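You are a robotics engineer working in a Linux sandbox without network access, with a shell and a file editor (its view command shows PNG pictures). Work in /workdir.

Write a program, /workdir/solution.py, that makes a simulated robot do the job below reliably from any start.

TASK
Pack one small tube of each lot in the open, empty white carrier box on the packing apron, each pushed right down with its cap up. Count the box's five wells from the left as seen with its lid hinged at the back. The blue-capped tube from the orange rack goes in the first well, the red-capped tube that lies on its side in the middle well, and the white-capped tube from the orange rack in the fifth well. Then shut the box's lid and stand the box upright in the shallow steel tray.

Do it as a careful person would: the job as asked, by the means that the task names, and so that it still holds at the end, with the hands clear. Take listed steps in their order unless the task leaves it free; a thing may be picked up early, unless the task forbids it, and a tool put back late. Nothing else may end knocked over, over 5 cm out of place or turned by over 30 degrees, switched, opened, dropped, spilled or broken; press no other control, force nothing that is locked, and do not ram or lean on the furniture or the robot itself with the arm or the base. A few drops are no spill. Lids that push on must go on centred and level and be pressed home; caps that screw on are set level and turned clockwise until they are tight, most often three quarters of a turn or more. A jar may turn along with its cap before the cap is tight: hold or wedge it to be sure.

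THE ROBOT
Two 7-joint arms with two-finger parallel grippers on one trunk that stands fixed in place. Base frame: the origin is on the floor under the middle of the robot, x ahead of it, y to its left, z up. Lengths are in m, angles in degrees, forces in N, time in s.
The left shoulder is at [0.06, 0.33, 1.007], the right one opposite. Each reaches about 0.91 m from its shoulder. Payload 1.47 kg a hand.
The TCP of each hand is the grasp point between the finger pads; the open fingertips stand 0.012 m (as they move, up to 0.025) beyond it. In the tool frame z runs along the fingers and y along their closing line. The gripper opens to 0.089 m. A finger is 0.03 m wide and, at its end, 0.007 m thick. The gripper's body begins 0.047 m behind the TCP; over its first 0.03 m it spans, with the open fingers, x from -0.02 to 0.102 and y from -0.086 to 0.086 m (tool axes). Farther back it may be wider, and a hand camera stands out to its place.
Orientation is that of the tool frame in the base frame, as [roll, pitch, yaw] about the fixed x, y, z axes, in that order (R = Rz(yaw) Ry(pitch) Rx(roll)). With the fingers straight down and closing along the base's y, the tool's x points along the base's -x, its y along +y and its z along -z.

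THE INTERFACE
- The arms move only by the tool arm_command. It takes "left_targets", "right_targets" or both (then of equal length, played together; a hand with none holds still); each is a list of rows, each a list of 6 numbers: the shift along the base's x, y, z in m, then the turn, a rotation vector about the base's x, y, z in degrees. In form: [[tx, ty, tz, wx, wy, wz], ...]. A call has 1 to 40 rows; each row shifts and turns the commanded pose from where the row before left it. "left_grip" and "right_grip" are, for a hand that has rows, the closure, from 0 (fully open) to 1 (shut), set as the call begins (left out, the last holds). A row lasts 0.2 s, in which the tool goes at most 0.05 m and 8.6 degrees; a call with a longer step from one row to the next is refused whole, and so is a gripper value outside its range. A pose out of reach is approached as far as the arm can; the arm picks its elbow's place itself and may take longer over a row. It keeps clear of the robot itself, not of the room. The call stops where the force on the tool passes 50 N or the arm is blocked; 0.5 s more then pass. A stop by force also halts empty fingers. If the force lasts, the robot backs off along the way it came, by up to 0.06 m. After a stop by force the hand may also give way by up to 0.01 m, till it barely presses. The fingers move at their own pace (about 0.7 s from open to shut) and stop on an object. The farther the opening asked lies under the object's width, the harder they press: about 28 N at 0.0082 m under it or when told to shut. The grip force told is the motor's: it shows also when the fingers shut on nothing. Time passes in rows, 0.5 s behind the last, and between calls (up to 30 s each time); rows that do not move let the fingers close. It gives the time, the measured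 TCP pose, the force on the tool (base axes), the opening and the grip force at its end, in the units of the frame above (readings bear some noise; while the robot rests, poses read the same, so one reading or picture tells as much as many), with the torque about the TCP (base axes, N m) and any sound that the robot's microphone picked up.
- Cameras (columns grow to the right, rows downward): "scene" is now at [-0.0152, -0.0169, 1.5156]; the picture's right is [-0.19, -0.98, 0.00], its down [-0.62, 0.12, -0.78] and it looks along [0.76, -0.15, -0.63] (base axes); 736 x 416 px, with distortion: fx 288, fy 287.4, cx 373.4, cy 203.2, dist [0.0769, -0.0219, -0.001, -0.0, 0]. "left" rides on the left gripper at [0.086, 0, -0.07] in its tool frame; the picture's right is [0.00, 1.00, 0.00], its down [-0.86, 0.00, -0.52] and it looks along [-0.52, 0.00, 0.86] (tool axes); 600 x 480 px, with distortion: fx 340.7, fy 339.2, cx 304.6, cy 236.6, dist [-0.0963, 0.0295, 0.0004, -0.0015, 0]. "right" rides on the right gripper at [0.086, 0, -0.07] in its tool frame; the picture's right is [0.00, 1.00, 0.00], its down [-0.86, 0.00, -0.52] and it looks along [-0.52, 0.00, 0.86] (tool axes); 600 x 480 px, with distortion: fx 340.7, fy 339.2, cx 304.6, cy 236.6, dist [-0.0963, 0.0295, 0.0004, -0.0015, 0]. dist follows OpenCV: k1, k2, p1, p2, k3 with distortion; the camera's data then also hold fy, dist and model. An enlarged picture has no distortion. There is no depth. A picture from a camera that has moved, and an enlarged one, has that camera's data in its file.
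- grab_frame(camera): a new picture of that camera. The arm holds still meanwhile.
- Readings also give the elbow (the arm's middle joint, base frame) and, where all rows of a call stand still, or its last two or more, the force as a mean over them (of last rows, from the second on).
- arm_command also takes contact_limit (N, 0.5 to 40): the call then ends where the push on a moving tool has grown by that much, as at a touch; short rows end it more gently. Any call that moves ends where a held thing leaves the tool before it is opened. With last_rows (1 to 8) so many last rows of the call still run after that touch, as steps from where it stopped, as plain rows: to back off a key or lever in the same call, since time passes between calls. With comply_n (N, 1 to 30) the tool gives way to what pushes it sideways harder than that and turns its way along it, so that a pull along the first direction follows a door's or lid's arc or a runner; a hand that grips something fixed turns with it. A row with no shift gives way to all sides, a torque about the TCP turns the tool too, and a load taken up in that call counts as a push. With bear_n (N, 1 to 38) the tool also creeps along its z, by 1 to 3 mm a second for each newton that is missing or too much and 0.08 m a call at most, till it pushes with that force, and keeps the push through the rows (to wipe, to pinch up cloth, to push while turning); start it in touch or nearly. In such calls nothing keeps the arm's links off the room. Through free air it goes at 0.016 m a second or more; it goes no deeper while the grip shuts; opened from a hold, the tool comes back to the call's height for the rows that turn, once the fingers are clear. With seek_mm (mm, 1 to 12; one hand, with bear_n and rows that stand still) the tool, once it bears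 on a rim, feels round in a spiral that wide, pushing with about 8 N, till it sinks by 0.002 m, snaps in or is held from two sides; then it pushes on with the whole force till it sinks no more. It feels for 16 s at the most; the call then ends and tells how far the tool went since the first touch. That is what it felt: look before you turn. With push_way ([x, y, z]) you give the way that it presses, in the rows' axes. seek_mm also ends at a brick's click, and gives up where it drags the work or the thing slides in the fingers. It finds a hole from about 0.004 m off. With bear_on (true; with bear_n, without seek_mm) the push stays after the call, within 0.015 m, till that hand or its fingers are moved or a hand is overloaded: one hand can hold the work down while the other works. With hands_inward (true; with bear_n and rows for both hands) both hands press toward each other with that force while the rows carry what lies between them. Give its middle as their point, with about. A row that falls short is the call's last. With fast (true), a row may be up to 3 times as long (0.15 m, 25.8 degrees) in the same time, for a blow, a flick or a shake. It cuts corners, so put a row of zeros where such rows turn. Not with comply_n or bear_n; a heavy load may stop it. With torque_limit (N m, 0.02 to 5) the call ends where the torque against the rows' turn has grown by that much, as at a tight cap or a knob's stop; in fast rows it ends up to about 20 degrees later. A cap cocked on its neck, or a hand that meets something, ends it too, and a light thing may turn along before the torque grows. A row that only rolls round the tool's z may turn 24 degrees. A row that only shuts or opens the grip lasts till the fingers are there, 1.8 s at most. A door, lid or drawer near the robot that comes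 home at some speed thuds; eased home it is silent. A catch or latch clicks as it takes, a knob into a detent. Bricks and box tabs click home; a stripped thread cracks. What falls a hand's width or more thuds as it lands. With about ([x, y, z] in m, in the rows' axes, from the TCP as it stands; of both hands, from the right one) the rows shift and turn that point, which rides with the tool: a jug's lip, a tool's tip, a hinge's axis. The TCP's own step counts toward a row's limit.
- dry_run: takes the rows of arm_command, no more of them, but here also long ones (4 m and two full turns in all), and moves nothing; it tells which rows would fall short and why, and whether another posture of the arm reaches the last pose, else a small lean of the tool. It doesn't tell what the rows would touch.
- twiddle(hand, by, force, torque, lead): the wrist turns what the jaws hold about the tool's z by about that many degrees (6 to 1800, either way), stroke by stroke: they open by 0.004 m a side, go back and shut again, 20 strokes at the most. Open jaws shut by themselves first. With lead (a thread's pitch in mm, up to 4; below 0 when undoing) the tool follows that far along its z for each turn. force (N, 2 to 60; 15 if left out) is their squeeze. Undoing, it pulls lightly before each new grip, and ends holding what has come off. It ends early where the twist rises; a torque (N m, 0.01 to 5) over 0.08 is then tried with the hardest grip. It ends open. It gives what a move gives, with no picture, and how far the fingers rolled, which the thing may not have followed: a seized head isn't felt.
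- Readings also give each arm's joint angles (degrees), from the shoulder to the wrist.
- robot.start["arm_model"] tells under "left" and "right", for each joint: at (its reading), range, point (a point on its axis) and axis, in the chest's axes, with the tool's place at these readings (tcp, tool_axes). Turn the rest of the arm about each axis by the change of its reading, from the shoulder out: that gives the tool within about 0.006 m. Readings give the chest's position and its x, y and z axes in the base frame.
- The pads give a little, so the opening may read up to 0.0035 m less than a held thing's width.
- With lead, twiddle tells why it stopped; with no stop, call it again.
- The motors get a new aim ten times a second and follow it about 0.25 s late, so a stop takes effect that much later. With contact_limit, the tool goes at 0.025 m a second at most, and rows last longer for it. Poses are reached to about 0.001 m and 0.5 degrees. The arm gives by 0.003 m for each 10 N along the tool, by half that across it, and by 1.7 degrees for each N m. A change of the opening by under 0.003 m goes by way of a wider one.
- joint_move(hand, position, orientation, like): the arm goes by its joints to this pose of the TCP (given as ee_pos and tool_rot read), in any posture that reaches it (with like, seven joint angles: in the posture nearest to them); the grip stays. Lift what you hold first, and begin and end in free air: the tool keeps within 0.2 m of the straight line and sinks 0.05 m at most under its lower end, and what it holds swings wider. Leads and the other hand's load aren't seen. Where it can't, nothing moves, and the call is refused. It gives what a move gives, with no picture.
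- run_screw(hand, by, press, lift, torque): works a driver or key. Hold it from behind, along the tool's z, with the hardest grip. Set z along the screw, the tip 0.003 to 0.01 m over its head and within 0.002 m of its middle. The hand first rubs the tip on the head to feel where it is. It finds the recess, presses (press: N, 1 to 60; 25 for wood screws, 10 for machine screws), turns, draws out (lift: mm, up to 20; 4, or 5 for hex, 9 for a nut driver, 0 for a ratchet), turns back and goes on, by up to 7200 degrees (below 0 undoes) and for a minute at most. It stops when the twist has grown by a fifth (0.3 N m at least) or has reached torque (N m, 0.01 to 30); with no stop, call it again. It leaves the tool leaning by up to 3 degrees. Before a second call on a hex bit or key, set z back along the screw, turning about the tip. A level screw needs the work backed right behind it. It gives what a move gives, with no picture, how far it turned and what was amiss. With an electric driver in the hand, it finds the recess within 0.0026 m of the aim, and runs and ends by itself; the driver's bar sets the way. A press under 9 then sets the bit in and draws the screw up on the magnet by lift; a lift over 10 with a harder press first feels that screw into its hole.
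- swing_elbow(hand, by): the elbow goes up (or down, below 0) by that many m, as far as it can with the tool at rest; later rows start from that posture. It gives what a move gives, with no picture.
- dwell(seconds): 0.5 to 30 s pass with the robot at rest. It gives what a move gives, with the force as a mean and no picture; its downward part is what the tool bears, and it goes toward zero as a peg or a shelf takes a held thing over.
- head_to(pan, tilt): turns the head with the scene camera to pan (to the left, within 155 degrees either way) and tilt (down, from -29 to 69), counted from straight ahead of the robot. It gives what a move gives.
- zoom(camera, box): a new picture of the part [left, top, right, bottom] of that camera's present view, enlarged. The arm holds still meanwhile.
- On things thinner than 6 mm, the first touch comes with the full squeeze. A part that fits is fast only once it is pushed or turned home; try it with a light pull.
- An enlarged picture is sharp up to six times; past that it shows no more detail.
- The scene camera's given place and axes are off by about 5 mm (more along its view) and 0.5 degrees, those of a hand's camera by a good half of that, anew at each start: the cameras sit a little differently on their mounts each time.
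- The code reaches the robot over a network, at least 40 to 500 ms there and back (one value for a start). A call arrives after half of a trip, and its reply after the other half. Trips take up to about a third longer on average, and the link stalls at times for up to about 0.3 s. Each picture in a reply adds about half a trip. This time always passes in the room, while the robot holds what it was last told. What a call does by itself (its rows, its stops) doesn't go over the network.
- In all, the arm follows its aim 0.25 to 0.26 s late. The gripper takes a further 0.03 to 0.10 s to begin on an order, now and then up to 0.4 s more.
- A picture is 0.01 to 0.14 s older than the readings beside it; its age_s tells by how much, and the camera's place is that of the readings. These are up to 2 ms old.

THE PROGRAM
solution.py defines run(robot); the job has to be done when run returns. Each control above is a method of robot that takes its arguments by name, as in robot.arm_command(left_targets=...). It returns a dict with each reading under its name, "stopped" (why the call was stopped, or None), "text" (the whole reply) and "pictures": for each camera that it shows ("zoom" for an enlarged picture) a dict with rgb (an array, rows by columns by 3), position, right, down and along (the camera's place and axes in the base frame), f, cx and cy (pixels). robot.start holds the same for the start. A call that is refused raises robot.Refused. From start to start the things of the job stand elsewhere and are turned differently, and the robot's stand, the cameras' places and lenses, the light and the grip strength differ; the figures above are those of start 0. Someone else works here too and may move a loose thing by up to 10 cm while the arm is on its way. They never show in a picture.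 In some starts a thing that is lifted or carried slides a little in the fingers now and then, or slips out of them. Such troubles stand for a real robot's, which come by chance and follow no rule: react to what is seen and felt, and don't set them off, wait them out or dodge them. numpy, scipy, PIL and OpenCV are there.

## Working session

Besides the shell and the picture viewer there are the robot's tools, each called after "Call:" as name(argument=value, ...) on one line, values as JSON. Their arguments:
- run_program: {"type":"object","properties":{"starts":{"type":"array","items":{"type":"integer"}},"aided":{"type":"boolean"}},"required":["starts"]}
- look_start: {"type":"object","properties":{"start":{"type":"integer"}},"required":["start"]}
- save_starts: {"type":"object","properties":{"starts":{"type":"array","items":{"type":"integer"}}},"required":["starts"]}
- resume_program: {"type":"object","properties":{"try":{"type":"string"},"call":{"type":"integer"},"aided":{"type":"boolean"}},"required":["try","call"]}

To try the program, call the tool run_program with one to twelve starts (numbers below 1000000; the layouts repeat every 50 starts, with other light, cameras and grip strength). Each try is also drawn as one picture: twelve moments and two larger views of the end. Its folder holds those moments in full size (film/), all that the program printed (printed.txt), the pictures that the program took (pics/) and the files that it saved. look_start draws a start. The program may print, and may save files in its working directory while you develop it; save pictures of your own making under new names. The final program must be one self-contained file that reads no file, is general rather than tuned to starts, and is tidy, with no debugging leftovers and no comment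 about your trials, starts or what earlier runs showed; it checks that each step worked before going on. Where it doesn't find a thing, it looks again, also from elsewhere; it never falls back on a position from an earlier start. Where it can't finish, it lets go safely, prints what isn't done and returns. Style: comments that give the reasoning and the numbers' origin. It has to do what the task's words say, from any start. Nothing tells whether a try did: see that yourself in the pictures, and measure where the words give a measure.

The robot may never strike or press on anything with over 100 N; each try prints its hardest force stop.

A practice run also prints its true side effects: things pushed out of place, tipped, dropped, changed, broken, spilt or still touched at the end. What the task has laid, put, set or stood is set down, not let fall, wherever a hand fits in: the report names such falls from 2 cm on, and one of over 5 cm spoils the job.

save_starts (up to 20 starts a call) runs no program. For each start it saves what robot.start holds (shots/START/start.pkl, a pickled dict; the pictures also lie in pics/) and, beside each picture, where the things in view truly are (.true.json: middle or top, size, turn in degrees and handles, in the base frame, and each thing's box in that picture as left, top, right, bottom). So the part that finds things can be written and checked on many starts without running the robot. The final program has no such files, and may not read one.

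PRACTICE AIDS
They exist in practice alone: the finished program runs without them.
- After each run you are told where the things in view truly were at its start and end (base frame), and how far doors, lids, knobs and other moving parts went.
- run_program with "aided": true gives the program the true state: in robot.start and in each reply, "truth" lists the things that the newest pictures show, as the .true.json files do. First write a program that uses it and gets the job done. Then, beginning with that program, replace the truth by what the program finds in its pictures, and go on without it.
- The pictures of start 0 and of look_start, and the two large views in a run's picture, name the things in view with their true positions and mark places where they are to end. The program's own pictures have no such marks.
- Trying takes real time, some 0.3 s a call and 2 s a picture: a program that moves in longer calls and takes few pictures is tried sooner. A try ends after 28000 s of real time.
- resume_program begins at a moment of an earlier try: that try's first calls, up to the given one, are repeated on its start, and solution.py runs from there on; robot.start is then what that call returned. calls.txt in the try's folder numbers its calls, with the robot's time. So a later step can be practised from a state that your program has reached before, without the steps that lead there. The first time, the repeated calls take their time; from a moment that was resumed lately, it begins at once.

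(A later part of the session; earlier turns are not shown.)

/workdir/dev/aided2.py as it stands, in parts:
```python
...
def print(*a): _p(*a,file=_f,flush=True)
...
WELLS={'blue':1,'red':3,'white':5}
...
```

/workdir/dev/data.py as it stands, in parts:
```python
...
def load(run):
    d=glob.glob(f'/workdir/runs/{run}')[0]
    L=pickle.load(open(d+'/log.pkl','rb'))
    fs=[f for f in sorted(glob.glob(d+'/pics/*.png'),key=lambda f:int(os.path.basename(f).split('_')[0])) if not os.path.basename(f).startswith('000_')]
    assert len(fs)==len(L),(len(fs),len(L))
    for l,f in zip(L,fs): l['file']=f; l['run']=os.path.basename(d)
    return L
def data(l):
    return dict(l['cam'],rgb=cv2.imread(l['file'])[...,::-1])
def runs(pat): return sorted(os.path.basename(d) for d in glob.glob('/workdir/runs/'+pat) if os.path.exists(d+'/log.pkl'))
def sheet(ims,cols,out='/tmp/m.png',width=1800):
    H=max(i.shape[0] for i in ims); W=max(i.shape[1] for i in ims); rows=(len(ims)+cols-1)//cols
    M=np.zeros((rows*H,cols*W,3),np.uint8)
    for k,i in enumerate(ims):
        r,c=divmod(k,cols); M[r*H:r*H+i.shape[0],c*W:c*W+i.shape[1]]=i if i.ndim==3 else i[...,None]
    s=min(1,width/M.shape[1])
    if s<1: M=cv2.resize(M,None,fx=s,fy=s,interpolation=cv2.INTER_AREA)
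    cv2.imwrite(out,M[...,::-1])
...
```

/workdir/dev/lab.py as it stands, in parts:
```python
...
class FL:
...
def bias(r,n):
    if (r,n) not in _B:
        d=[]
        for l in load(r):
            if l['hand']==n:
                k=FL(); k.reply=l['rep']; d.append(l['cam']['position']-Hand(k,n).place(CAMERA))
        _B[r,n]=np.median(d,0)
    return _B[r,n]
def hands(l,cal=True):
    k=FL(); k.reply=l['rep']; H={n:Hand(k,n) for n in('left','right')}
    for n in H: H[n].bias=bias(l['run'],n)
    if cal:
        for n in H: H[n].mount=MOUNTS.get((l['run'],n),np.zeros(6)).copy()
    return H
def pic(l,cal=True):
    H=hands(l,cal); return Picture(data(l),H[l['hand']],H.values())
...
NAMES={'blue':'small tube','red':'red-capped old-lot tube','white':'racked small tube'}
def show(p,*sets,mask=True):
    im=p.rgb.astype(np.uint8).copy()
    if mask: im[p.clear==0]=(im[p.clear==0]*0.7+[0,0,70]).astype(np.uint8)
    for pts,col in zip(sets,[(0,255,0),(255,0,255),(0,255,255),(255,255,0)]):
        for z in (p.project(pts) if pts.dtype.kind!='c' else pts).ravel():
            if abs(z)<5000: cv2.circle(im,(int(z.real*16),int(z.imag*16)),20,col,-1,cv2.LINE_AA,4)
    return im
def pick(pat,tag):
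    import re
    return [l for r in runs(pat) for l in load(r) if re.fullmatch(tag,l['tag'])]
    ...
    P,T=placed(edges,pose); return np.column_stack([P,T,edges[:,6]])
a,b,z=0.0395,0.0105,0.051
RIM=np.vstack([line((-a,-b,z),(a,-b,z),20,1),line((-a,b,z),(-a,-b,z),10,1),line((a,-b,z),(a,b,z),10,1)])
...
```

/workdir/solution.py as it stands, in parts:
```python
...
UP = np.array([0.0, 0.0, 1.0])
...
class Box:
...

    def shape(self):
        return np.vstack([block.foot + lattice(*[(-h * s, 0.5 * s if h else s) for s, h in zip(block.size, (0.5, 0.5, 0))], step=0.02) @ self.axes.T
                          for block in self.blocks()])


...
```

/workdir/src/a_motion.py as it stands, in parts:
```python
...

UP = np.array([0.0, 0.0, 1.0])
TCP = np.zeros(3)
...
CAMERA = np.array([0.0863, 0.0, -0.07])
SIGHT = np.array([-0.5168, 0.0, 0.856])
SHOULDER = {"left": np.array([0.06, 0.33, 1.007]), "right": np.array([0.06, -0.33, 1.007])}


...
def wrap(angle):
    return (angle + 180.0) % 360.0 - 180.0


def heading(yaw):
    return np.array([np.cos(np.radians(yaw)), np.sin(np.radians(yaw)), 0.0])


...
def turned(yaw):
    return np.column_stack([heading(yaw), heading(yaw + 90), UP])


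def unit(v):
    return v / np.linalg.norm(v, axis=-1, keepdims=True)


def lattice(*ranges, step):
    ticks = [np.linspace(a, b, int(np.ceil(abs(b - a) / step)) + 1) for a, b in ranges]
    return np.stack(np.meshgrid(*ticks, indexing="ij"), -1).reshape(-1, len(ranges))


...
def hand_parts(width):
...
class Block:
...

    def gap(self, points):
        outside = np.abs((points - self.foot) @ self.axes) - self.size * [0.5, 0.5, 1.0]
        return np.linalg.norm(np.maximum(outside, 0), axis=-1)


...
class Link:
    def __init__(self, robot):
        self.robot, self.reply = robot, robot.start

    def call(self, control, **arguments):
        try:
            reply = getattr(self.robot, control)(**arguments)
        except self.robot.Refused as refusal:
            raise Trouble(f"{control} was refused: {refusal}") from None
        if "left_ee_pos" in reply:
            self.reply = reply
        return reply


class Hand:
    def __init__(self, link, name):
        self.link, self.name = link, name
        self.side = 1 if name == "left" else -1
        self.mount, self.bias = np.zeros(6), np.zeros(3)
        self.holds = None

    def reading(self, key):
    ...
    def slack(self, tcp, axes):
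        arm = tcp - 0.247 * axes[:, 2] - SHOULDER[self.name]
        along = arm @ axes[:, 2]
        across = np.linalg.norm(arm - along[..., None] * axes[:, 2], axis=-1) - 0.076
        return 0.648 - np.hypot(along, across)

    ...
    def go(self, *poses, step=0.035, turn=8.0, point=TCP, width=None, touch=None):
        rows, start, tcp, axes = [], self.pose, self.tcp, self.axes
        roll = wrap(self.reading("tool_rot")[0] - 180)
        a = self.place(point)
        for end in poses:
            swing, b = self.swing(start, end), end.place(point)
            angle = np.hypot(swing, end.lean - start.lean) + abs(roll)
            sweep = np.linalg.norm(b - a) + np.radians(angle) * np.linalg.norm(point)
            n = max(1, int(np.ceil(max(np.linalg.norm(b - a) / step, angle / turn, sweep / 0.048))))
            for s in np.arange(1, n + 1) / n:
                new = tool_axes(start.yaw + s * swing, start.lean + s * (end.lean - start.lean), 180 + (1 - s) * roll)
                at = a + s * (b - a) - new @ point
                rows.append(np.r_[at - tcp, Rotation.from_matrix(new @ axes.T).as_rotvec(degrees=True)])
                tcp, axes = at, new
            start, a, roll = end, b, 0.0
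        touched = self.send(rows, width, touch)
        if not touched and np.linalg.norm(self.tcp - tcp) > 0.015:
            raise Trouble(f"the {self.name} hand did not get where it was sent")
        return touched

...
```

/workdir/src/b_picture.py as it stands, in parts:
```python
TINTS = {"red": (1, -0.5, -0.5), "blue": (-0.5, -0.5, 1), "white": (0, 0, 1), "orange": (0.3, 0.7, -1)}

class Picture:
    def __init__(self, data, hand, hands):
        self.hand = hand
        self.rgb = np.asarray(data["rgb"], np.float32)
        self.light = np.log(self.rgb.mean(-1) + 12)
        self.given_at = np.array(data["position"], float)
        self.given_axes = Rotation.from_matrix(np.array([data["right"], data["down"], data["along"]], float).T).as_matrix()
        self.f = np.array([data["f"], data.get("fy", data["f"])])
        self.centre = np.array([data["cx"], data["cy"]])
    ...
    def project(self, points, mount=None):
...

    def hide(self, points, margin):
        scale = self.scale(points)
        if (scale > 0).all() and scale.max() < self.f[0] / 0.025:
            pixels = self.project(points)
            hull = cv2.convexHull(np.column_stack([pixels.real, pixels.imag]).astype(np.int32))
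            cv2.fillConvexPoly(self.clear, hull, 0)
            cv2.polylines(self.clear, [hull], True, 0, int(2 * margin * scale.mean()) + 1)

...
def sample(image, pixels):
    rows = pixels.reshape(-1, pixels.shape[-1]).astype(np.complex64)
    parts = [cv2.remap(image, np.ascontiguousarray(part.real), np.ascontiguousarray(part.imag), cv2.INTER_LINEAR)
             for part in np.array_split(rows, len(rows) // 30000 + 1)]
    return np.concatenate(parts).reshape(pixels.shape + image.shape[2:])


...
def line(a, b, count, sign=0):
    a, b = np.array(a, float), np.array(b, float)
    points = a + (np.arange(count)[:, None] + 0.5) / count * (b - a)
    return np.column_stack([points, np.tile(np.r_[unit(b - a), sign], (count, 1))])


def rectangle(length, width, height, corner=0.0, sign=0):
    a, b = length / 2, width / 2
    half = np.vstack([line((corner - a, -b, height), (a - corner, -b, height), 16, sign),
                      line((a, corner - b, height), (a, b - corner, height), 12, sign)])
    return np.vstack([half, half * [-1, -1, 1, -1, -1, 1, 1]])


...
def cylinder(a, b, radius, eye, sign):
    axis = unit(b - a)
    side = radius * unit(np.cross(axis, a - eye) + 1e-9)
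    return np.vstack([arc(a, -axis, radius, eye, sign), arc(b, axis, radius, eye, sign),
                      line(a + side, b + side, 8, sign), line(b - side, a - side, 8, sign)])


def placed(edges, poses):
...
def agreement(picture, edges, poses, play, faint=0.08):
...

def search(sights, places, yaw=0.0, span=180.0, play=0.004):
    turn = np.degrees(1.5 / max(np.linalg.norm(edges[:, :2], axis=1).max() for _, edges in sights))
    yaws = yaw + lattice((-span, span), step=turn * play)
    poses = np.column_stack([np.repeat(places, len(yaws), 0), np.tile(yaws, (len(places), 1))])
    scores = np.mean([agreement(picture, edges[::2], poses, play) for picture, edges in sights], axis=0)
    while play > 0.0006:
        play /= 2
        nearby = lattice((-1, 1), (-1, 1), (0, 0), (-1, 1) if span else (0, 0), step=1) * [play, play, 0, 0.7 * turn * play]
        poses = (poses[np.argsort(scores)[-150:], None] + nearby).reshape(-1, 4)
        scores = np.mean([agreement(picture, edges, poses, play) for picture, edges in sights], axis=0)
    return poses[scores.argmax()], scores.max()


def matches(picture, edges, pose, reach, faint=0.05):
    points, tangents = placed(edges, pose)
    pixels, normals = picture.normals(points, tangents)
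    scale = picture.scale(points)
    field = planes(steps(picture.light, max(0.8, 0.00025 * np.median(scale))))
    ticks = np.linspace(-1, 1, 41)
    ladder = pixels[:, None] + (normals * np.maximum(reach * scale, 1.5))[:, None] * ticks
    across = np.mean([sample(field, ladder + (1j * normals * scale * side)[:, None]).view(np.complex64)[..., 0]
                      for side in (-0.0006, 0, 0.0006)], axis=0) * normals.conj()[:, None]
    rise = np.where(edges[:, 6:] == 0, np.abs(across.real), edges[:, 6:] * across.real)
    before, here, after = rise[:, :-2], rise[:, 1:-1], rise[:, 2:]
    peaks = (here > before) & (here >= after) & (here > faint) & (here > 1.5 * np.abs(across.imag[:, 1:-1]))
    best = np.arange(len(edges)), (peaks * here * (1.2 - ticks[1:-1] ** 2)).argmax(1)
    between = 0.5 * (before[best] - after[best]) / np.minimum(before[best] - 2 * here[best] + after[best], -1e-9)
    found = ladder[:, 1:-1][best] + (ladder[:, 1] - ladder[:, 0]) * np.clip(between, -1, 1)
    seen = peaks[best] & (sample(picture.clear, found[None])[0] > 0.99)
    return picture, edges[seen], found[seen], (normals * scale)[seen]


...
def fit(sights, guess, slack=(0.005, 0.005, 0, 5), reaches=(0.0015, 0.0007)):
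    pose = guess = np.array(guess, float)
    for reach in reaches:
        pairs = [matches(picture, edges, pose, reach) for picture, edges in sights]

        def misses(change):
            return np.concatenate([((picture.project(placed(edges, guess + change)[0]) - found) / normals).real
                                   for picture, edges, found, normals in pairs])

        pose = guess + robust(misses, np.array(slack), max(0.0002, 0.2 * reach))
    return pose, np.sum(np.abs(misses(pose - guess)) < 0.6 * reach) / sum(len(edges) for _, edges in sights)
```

View /tmp/m.png

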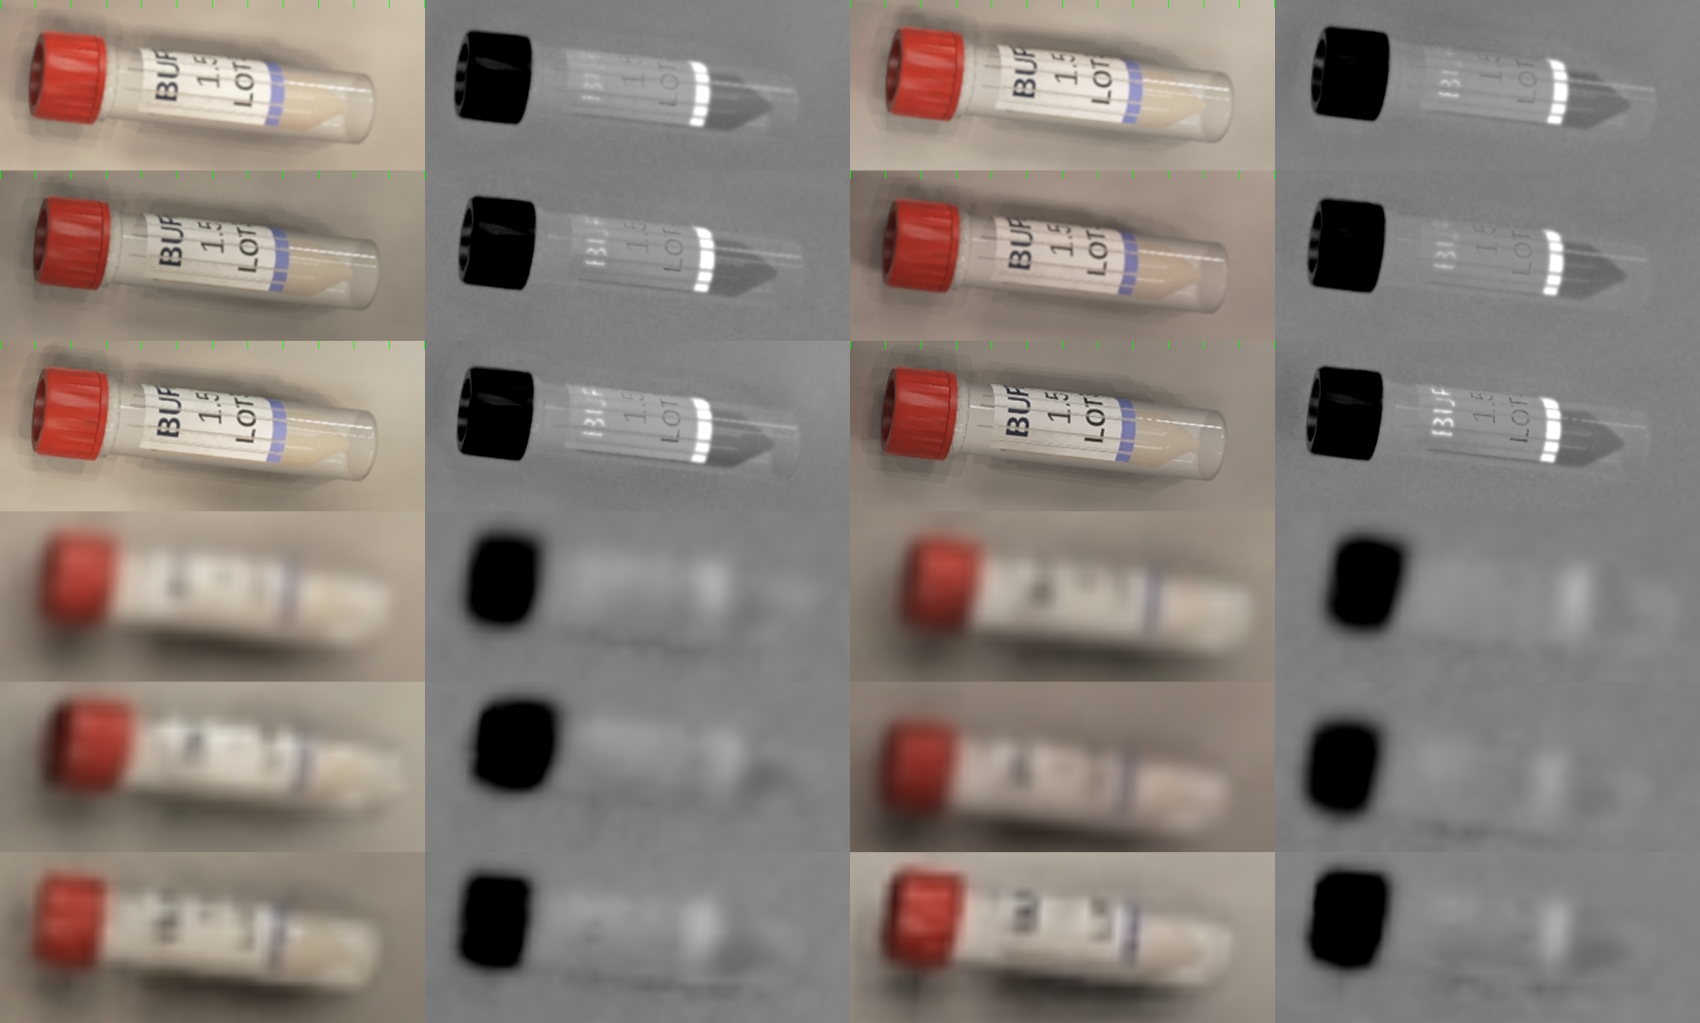

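```bash
cd /workdir && grep -h -A1 " in 0\." runs/013_*/say.txt | grep -v '^--' | paste - - | sed -E 's/ q \[.*\] ez [0-9.]+//; s/stopped in row.*was asked//; s/carrier box.*//' | awk '{$1="";print}' | cut -c1-150 | sort -k4,4 -k1,1 | awk 'NR%2==0' ; grep -h "pressed\|lid -0.008 0.048\| set \|touch " runs/013_start[123]/say.txt | sed -E 's/ q \[.*//' ; cat > /tmp/t.py <<'EOF'
exec(open('/workdir/dev/lab.py').read())
A={}
for r in runs('01[23]_*'):
    L=load(r); ref={l['hand']:np.log(np.median(data(l)['rgb'][100:300,100:500].reshape(-1,3),0)+12) for l in L[:2]}
    for l in L:
        if l['tag'] in('rack','seated','survey'):
            p=pic(l)
            for c in('blue','white'):
                t=l['T'][NAMES[c]]; top=np.array(t['centre'])+UP*0.0235
                z=p.project(top)
                if not(10<z.real<590 and 10<z.imag<470) or l['tag']=='survey' and l is not L[1] or (l['tag']=='seated')!=(top[0]<0.68): continue
                col=np.log(np.median(sample(p.rgb,p.project(top+lattice((-0.003,0.003),(-0.003,0.003),(0,0),step=0.002))[None])[0],0)+12)-ref[l['hand']]
                A.setdefault((c,l['tag']),[]).append([col@TINTS['red'],col@TINTS['blue']])
for k,a in sorted(A.items()): print(k,len(a),np.min(a,0),np.max(a,0))
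EOF
python3 /tmp/t.py
```

```text
 l in 0.0132 False open 0.0124 red: [0.586, 0.044, 0.865] yaw -13.0 tilt 2
 l in 0.0144 False open 0.0124 red: [0.561, 0.009, 0.865] yaw -16.0 tilt 3
 l in 0.0147 False open 0.0124 red: [0.59, 0.042, 0.865] yaw -16.0 tilt 2
 l in 0.0153 False open 0.0127 red: [0.562, 0.005, 0.865] yaw -16.0 tilt 2
 l in 0.0155 False open 0.0127 red: [0.561, 0.005, 0.864] yaw -15.0 tilt 2
 r in 0.0126 False open 0.0127 blue: [0.562, 0.035, 0.866] yaw -93.0 tilt 1
 r in 0.0131 False open 0.0129 blue: [0.56, 0.037, 0.866] yaw -94.0 tilt 0
 r in 0.0133 False open 0.013 blue: [0.589, 0.072, 0.865] yaw -118.0 tilt 1
 r in 0.0135 False open 0.0127 blue: [0.552, 0.166, 0.865] yaw -94.0 tilt 1
 r in 0.0138 False open 0.0126 white: [0.564, -0.023, 0.865] yaw -100.0 tilt 0
 r in 0.0140 False open 0.0128 white: [0.589, 0.013, 0.864] yaw -99.0 tilt 1
 r in 0.0146 False open 0.0127 white: [0.563, -0.025, 0.865] yaw -100.0 tilt 1
 r in 0.0151 False open 0.0122 white: [0.56, -0.022, 0.864] yaw -100.0 tilt 1
 r in 0.0153 False open 0.013 blue: [0.584, 0.061, 0.864] yaw -98.0 tilt 1
 r in 0.0157 False open 0.0129 white: [0.55, 0.011, 0.864] yaw -96.0 tilt 1
 l in 0.0132 True open 0.0123 stopped in row 4 (left hand): the force on the tool changed red: [0.551, 0.042, 0.877] yaw -15.0 tilt 2
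 l in 0.0139 True open 0.0127 stopped in row 3 (left hand): the force on the tool changed red: [0.563, 0.005, 0.877] yaw -16.0 tilt 2
 l in 0.0149 True open 0.0124 stopped in row 4 (left hand): the force on the tool changed red: [0.588, 0.042, 0.877] yaw -13.0 tilt 2
 l in 0.0162 True open 0.0124 stopped in row 5 (left hand): the force on the tool changed red: [0.586, 0.029, 0.877] yaw -16.0 tilt 3
 r in 0.0143 True open 0.0128 stopped in row 4 (right hand): the force on the tool changed white: [0.588, 0.015, 0.877] yaw -98.0 tilt 1
  38.5 l set True [-0.8  0.4  0.1]
 113.9 l pressed True [ 0.6 -0.4  0.6]
 128.5 l touch True [0.1 0.4 0.1]
 179.5 r pressed True [-0.3  0.1  0.4]
 232.0 l pressed True [1.2 0.6 0.5]
 260.5 r lid -0.008 0.048 True [ 0.8 -0.2  4.9]
 295.2 r set True [-0.2  1.1  6.9]
  51.2 l set True [-0.1  0.9  1.7]
 146.1 l pressed True [-1.1 -0.6  0.5]
 164.7 l touch True [1.1 1.2 0.2]
 231.1 r pressed True [0.8 0.1 0.7]
 309.6 l pressed True [-0.6  0.2  0.3]
 343.0 r lid -0.008 0.048 True [ 0.7 -0.7  4.6]
 390.4 r set True [0.1 2.  4.6]
  37.6 l set True [ 1.4 -0.  -0.5]
 108.4 l pressed True [ 0.6 -1.1  0.7]
 127.9 l touch True [-0.6 -0.5  0.3]
 168.9 r pressed True [-0.9 -0.1  0.5]
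 221.6 l pressed True [ 0.3 -0.5  0.5]
 249.8 r lid -0.008 0.048 True [-0.1  1.   4.6]
 284.7 r set True [0.2 0.3 4.8]
('blue', 'rack') 14 [-0.18  0.24] [-0.13  0.28]
('blue', 'seated') 49 [-0.17  0.2 ] [-0.1   0.26]
('blue', 'survey') 16 [-0.17  0.12] [-0.06  0.26]
('white', 'rack') 27 [-0.08  0.02] [-0.03  0.07]
('white', 'seated') 16 [-0.06 -0.02] [0.01 0.06]
('white', 'survey') 16 [-0.12  0.  ] [0.   0.11]
```

```bash
cd /workdir && python3 - <<'EOF'
s=open('src/a_motion.py').read()
s=s.replace('''        self.robot, self.reply = robot, robot.start
''','''        self.robot, self.reply, self.at_rest = robot, robot.start, True
''')
s=s.replace('''            self.reply = reply
        return reply
''','''            self.reply, self.at_rest = reply, control == "dwell"
        return reply
''')
s=s.replace('''        self.mount, self.bias = np.zeros(6), np.zeros(3)
        self.holds = None
''','''        self.lens = link.reply["pictures"][name]
        self.mount, self.calibrated = np.zeros(6), False
        self.offsets, self.steel = [], None
        self.holds = None
''')
s=s.replace('''SIGHT = np.array([-0.5168, 0.0, 0.856])
''','''SIGHT = np.array([-0.5168, 0.0, 0.856])
CAMERA_AXES = np.column_stack([[0, 1, 0], np.cross(SIGHT, [0, 1, 0]), SIGHT])
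''')
s=s.replace('''            n = max(1, int(np.ceil(max(np.linalg.norm(b - a) / step, angle / turn, sweep / 0.048))))
''','''            n = max(1, int(np.ceil(max(np.linalg.norm(b - a) / step, angle / turn, sweep / 0.04))))
''')
s=s.replace('''                at = a + s * (b - a) - new @ point
''','''                at = a + s * (b - a) - new @ point
                at = at + heading(self.radial(at)) * min(0.0, self.slack(at, new) - 0.008) * (s < 1)
''')
open('src/a_motion.py','w').write(s)

s=open('src/b_picture.py').read()
a=s.index('class Picture:'); b=s.index('    def hide(')
s=s[:a]+'''def through_lens(lens, p):
    x, y = (np.clip(p[..., k] / np.maximum(p[..., 2], 1e-3), -1.6, 1.6) for k in (0, 1))
    if np.any(lens.get("dist", 0)):
        k1, k2, p1, p2, k3 = lens["dist"]
        r = x * x + y * y
        radial = 1 + r * (k1 + r * (k2 + r * k3))
        x, y = x * radial + 2 * p1 * x * y + p2 * (r + 2 * x * x), y * radial + p1 * (r + 2 * y * y) + 2 * p2 * x * y
    return x * lens["f"] + lens["cx"] + 1j * (y * lens.get("fy", lens["f"]) + lens["cy"])


class Picture:
    def __init__(self, data, hand, hands):
        self.lens, self.hand = data, hand
        self.colours = np.log(np.asarray(data["rgb"], np.float32) + 12)
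        self.light = np.log(np.mean(data["rgb"], -1, dtype=np.float32) + 12)
        self.given_at = data["position"] - np.median(hand.offsets, axis=0)
        self.given_axes = Rotation.from_matrix(np.column_stack([data["right"], data["down"], data["along"]])).as_matrix()
        self.clear = np.ones(self.light.shape, np.float32)
        for other in hands:
            for part in hand_parts(other.opening):
                self.hide(other.place(part), 0.002)

    def tinted(self, tint):
        other = copy.copy(self)
        other.light = self.colours @ np.float32(TINTS[tint])
        return other

    def frame(self, mount=None):
        mount = self.hand.mount if mount is None else mount
        return self.given_at + self.given_axes @ mount[:3], self.given_axes @ cv2.Rodrigues(mount[3:])[0]

    @property
    def eye(self):
        return self.frame()[0]

    def scale(self, points):
        return self.lens["f"] / ((points - self.given_at) @ self.given_axes[:, 2])

    def project(self, points, mount=None):
        at, axes = self.frame(mount)
        return through_lens(self.lens, (points - at) @ axes)

    def shows(self, points):
        return sample(self.clear, self.project(points)[:, None])[:, 0] > 0.99

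    def colour(self, points):
        return np.median(sample(self.colours, self.project(points)[None])[0], axis=0) - self.hand.steel

'''+s[b:]
s=s.replace("scale.max() < self.f[0] / 0.025","scale.max() < self.lens[\"f\"] / 0.025")
a=s.index('def search('); b=s.index('def matches(')
s=s[:a]+'''def search(sights, places, yaw, span, play, finest=0.0006):
    turn = np.degrees(1.5 / max(np.linalg.norm(edges[:, :2], axis=1).max() for _, edges in sights))
    yaws = yaw + lattice((-span, span), step=turn * play)
    poses = np.column_stack([np.repeat(places, len(yaws), 0), np.tile(yaws, (len(places), 1))])
    scores = np.mean([agreement(picture, edges[::2], poses, play) for picture, edges in sights], axis=0)
    while play > finest:
        play /= 2
        nearby = lattice((-1, 1), (-1, 1), (0, 0), (-1, 1) if span else (0, 0), step=1) * [play, play, 0, 0.7 * turn * play]
        poses = (poses[np.argsort(scores)[-150:], None] + nearby).reshape(-1, 4)
        scores = np.mean([agreement(picture, edges, poses, play) for picture, edges in sights], axis=0)
    return poses[np.argsort(-scores)], -np.sort(-scores)


'''+s[b:]
s=s.replace('''    return pose, np.sum(np.abs(misses(pose - guess)) < 0.6 * reach) / sum(len(edges) for _, edges in sights)
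''','''    shown = np.concatenate([picture.shows(placed(edges, pose)[0]) for picture, edges in sights])
    return pose, np.sum(np.abs(misses(pose - guess)) < 0.6 * reach) / max(shown.sum(), 0.7 * len(shown))
''')
open('src/b_picture.py','w').write(s)
EOF
cat > src/c_things.py <<'EOF'


class Thing:
    SPAN, PLAY, SURE = 90, 0.004, 0.6

    def __init__(self, foot, yaw, name):
        self.foot, self.yaw, self.name = np.array(foot, float), float(wrap(yaw)), name
        self.axes = turned(yaw)

    def at(self, foot, yaw):
        return type(self)(foot, yaw, self.name)

    def place(self, points):
        return self.foot + np.asarray(points) @ self.axes.T

    def local(self, points):
        return (points - self.foot) @ self.axes

    @property
    def crown(self):
        return self.foot + UP * self.SIZE[2]

    def blocks(self):
        return [Block(self.foot, self.yaw, self.SIZE)]

    def shape(self):
        return np.vstack([block.shape() for block in self.blocks()])

    def sights(self, picture):
        return [(picture, self.EDGES)]

    def looks_right(self, picture):
        return True

    def hunt(self, pictures, reach, span, depth=0.0):
        places = self.foot + lattice((-reach, reach), (-reach, reach), (-depth, depth), step=1.5 * self.PLAY)
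        sights = [sight for picture in pictures for sight in self.sights(picture)]
        poses, scores = search(sights, places, self.yaw, min(span, self.SPAN), self.PLAY)
        return self.at(poses[0, :3], poses[0, 3]), scores[0]

    def refined(self, pictures, depth=0.0):
        sights = [sight for picture in pictures for sight in self.sights(picture)]
        pose, share = fit(sights, np.r_[self.foot, self.yaw], (0.005, 0.005, depth, 5 * (self.SPAN > 0)))
        return self.at(pose[:3], pose[3]), share


class Rack(Thing):
    SIZE, VIEW = (0.136, 0.058, 0.022), 0.22
    HOLES = lattice((-0.052, 0.052), (-0.013, 0.013), (0.003, 0.003), step=0.0261)

    def sights(self, picture):
        return [(picture.tinted("orange"), rectangle(*self.SIZE, sign=-1))]


class Tray(Thing):
    SIZE, VIEW, PLAY = (0.130, 0.090, 0.016), 0.24, 0.005
    EDGES = rectangle(0.127, 0.087, 0.015, corner=0.012)
    FLOOR = 0.004

    def contains(self, points):
        return (np.abs(self.local(points)[..., :2]) < [0.056, 0.036]).all(-1)


class ShutBox(Thing):
    SIZE, VIEW = (0.080, 0.022, 0.052), 0.15
    EDGES = rectangle(*SIZE)


class Box(Thing):
    SIZE, VIEW, SPAN = (0.080, 0.022, 0.051), 0.15, 180
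    RIM = np.vstack([line((-0.0395, -0.0105, 0.051), (0.0395, -0.0105, 0.051), 20, 1),
                     line((-0.0395, 0.0105, 0.051), (-0.0395, -0.0105, 0.051), 10, 1),
                     line((0.0395, -0.0105, 0.051), (0.0395, 0.0105, 0.051), 10, 1)])
    FLAP = line((0.034, 0.0135, 0.0739), (-0.034, 0.0135, 0.0739), 12, 1)
    EDGES = np.vstack([RIM, FLAP, line((0.04, 0.0218, 0.07), (-0.04, 0.0218, 0.07), 8),
                       line((0.04, 0.0106, 0.051), (0.04, 0.0218, 0.07), 4),
                       line((-0.04, 0.0106, 0.051), (-0.04, 0.0218, 0.07), 4)])

    def well(self, colour, height):
        return self.place([0.015 * (WELLS[colour] - 3), 0, height])

    def blocks(self):
        return super().blocks() + [Block(self.place([0, 0.017, 0]), self.yaw, (0.080, 0.012, 0.075))]

    def looks_right(self, picture):
        return picture.colour(self.place(self.FLAP[:, :3] + [0, 0.004, -0.002])).mean() > -0.6


class Tube(Thing):
    PLAY = 0.002

    @property
    def ends(self):
        return self.place([self.TOP, self.BOTTOM])

    def along(self, distance):
        return self.TOP + distance * unit(self.BOTTOM - self.TOP)

    def sights(self, picture):
        return [(picture.tinted(self.name), cylinder(self.TOP, self.along(0.009), 0.0065, self.local(picture.eye), 1))]

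    def looks_right(self, picture):
        middle = self.place(self.along(0.0045))
        colour = picture.colour(middle + lattice((-0.003, 0.003), (-0.003, 0.003), (0, 0), step=0.002))
        red, blue = colour @ TINTS["red"], colour @ TINTS["blue"]
        return self.name == ("red" if red > 0.45 else "blue" if blue > 0.135 else "white" if blue > -0.1 else None)


class StandingTube(Tube):
    SIZE, VIEW, SPAN = (0.013, 0.013, 0.047), 0.07, 0
    TOP, BOTTOM = np.array([0, 0, 0.047]), np.zeros(3)


class LyingTube(Tube):
    SIZE, VIEW, SPAN, SURE = (0.047, 0.013, 0.013), 0.10, 180, 0.45
    TOP, BOTTOM = np.array([-0.0235, 0, 0.0066]), np.array([0.0235, 0, 0.0051])

    def sights(self, picture):
        eye, (a, b) = self.local(picture.eye), (self.along(0.0318) + UP * 0.0045, self.along(0.0342) + UP * 0.0045)
        across = np.array([0, 0.004, 0])
        return super().sights(picture) + [
            (picture, cylinder(self.along(0.011), self.BOTTOM, 0.00515, eye, 1)[14:]),
            (picture.tinted("blue"), np.vstack([line(a - across, a + across, 6, 1), line(b + across, b - across, 6, 1)]))]
EOF
python3 - <<'EOF'
s=open('/workdir/src/a_motion.py').read()
s=s.replace('''    def gap(self, points):''','''    def shape(self):
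        return self.foot + lattice(*zip(self.size * [-0.5, -0.5, 0], self.size * [0.5, 0.5, 1]), step=0.02) @ self.axes.T

    def gap(self, points):''')
s=s.replace('''UP = np.array''','''WELLS = {"blue": 1, "red": 3, "white": 5}

UP = np.array''',1)
open('/workdir/src/a_motion.py','w').write(s)
s=open('/workdir/dev/lab.py').read()
s=s.replace("k=FL(); k.reply=l['rep']; H=","k=FL(); k.reply=dict(l['rep'],pictures=dict(left=0,right=0)); H=")
s=s.replace("k=FL(); k.reply=l['rep']; d.append","k=FL(); k.reply=dict(l['rep'],pictures=dict(left=0,right=0)); d.append")
s=s.replace("    for n in H: H[n].bias=bias(l['run'],n)\n","    for n in H: H[n].offsets=[bias(l['run'],n)]; H[n].steel=steel(l['run'],n)\n")
s=s.replace("def hands(","""_S={}
def steel(r,n):
    if (r,n) not in _S: _S[r,n]=np.log(np.median(data([l for l in load(r) if l['hand']==n][0])['rgb'][100:300,100:500].reshape(-1,3),0)+12)
    return _S[r,n]
def hands(""")
s=s.replace("im=p.rgb.astype(np.uint8).copy()","im=np.ascontiguousarray(p.lens['rgb']).copy()")
s=s[:s.index("a,b,z=0.0395")]
s=s.replace("[a-d]_","[a-c]_")
open('/workdir/dev/lab.py','w').write(s)
EOF
cat > /tmp/t.py <<'EOF'
exec(open('/workdir/dev/lab.py').read())
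ims=[]
for l in pick('013_*','lying|lying_hover')[:14]:
    p=pic(l); c=np.array(l['T'][NAMES['red']]['centre']); c[2]=0.82; out=[]
    for K,n in((LyingTube,'red'),(LyingTube,'white'),(StandingTube,'red')):
        t0=time.time(); t=K(c+[0.004,0.003,0],-90+180*(n=='white'),n); t,s=t.hunt([p],0.012 if K is LyingTube else 0.03,180); t,q=t.refined([p])
        out.append(np.r_[s,q,1000*(t.foot-c)[:2],t.yaw,t.looks_right(p),time.time()-t0])
        if K is LyingTube and n=='red': ims.append(show(p,*[placed(e,np.r_[t.foot,t.yaw])[0] for _,e in t.sights(p)]))
    print(*out)
sheet([i[60:440,180:420] for i in ims[:8]],8)
EOF
python3 /tmp/t.py
```

```text
[  0.6    0.47   0.73  -0.27 -94.87   1.     0.74] [ 0.25  0.24  2.7  14.71 78.77  1.    0.86] [  0.21   0.25  -1.22  14.72 -90.     0.     0.27]
[  0.59   0.52  -0.72   0.9  -94.77   1.     0.75] [   0.35    0.28   -0.32    0.91 -102.53    0.      0.81] [  0.39   0.34   2.84  28.9  -90.     1.     0.19]
[  0.59   0.47  -0.15  -0.04 -95.26   1.     0.65] [ 0.25  0.27  1.16 14.9  80.43  1.    0.77] [  0.27   0.09   9.93  16.67 -90.     0.     0.32]
[  0.59   0.57  -0.28  -0.1  -95.29   1.     0.96] [   0.37    0.33    0.3    -0.04 -102.13    0.      0.95] [  0.38   0.32   3.    28.05 -90.     1.     0.19]
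[  0.6    0.49  -0.51  -0.24 -95.84   1.     0.74] [ 0.26  0.27  0.71 14.7  80.45  1.    0.65] [  0.28   0.09   9.32  16.45 -90.     0.     0.19]
[  0.62   0.58  -0.05   0.4  -95.24   1.     0.69] [   0.39    0.33    0.54    0.31 -102.12    0.      0.72] [  0.36   0.32   2.9   28.   -90.     1.     0.19]
[  0.63   0.49  -0.69   0.61 -95.54   1.     0.74] [ 0.26  0.27  0.74 15.53 80.14  1.    0.59] [  0.26   0.09   9.37  17.04 -90.     0.     0.17]
[  0.6    0.56  -0.41   0.6  -95.09   1.     0.64] [  0.36   0.31  -1.34   0.57 -91.     0.     0.67] [  0.38   0.32   2.59  27.8  -90.     1.     0.19]
[  0.62   0.53  -0.09   0.51 -96.5    1.     0.68] [ 0.25  0.26  0.52 15.51 82.49  1.    0.69] [  0.31   0.11   2.59  20.77 -90.     1.     0.19]
[  0.56   0.6   -0.09   0.96 -95.25   1.     0.87] [  0.36   0.29  -0.92   0.68 -91.     0.     0.67] [  0.38   0.32   2.82  27.97 -90.     1.     0.19]
[  0.64   0.59  -0.31   0.81 -96.24   1.     0.65] [ 0.24  0.3  -1.38 -8.04 82.88  1.    0.58] [  0.26   0.14   2.61  21.11 -90.     1.     0.19]
[  0.63   0.62  -0.04   1.2  -95.41   1.     0.74] [   0.37    0.3     0.41    0.77 -102.8     0.      0.71] [  0.38   0.32   2.44  27.85 -90.     1.     0.19]
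[  0.62   0.55   0.59   0.69 -95.44   1.     0.62] [ 0.26  0.31 -0.4  -8.11 83.47  1.    0.64] [  0.26   0.09  10.52  17.35 -90.     0.     0.21]
[  0.57   0.59   0.1    0.62 -95.03   1.     0.64] [  0.35   0.34  -0.87   0.74 -91.08   0.     0.69] [  0.38   0.34   3.36  28.77 -90.     1.     0.18]
```

View /tmp/m.png

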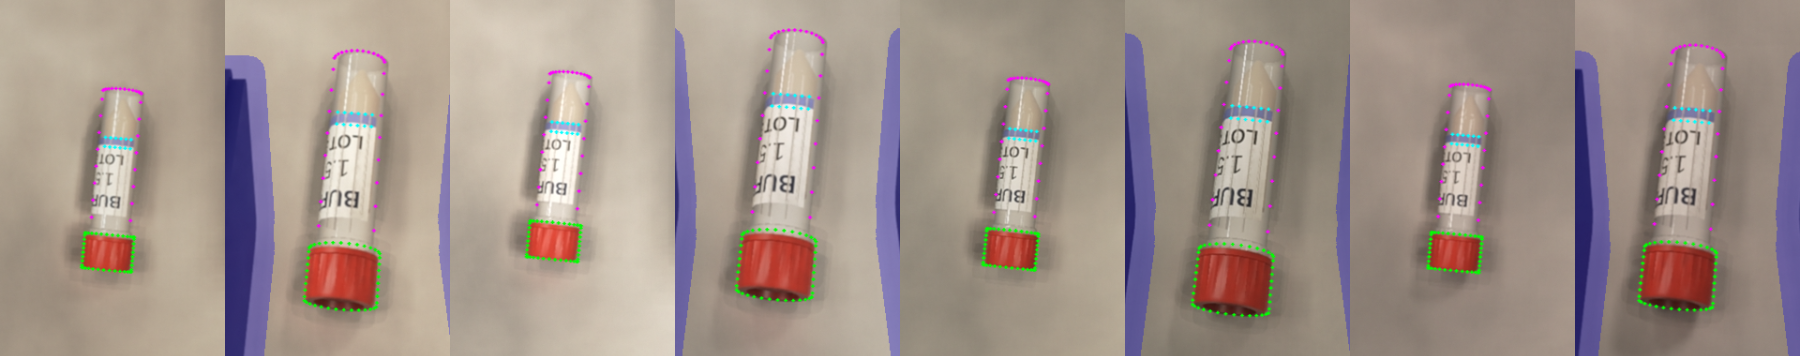

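```bash
cd /workdir && cat > /tmp/t.py <<'EOF'
exec(open('/workdir/dev/lab.py').read())
R={}
for l in pick('013_*','lying|lying_hover')[:16]:
    p=pic(l); c=np.array(l['T'][NAMES['red']]['centre']); c[2]=0.82
    t=LyingTube(c,-95,'red'); t,s=t.hunt([p],0.003,10); t,q=t.refined([p]); pose=np.r_[t.foot,t.yaw]; eye=t.local(p.eye)
    cap=t.sights(p)[0][1]; body=t.sights(p)[1][1]; band=t.sights(p)[2][1]; U=np.array([1,1,1,1,1,1,0])
    for k,pp,e in (('top',p.tinted('red'),cap[:14]),('capend',p.tinted('red'),cap[14:28]),('capside1',p.tinted('red'),cap[28:36]),('capside2',p.tinted('red'),cap[36:]),('bot',p,body[:14]),('botU',p,body[:14]*U),('s1',p,body[14:22]),('s1U',p,body[14:22]*U),('s2',p,body[22:]),('s2U',p,body[22:]*U),('b1',p.tinted('blue'),band[:6]),('b2',p.tinted('blue'),band[6:])):
        _,ee,f,n=matches(pp,e,pose,0.0012); m=((p.project(placed(ee,pose)[0])-f)/n).real if len(ee) else [np.nan]
        R.setdefault(k,[]).append([len(ee)/len(e),1000*np.median(m)])
for k,a in R.items(): a=np.array(a); print(k,'seen',a[:,0].mean().round(2),a[:,0].min().round(2),'inward miss',np.nanmean(a[::2,1]).round(2),np.nanmean(a[1::2,1]).round(2),np.nanstd(a[:,1]).round(2))
EOF
python3 /tmp/t.py 2>&1 | grep -v Warn
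```

```text
top seen 0.88 0.79 inward miss -0.07 -0.31 0.15
capend seen 0.99 0.93 inward miss -0.55 -0.66 0.15
capside1 seen 1.0 1.0 inward miss -0.13 -0.05 0.08
capside2 seen 0.99 0.88 inward miss -0.38 -0.39 0.09
bot seen 0.59 0.43 inward miss -0.15 -0.23 0.1
botU seen 0.93 0.79 inward miss -0.01 -0.2 0.14
s1 seen 0.86 0.62 inward miss -0.18 -0.31 0.1
s1U seen 1.0 1.0 inward miss -0.23 -0.33 0.12
s2 seen 0.97 0.88 inward miss -0.34 -0.06 0.26
s2U seen 0.97 0.88 inward miss -0.27 -0.03 0.24
b1 seen 1.0 1.0 inward miss -0.6 -0.57 0.11
b2 seen 1.0 1.0 inward miss 0.09 0.11 0.11
```

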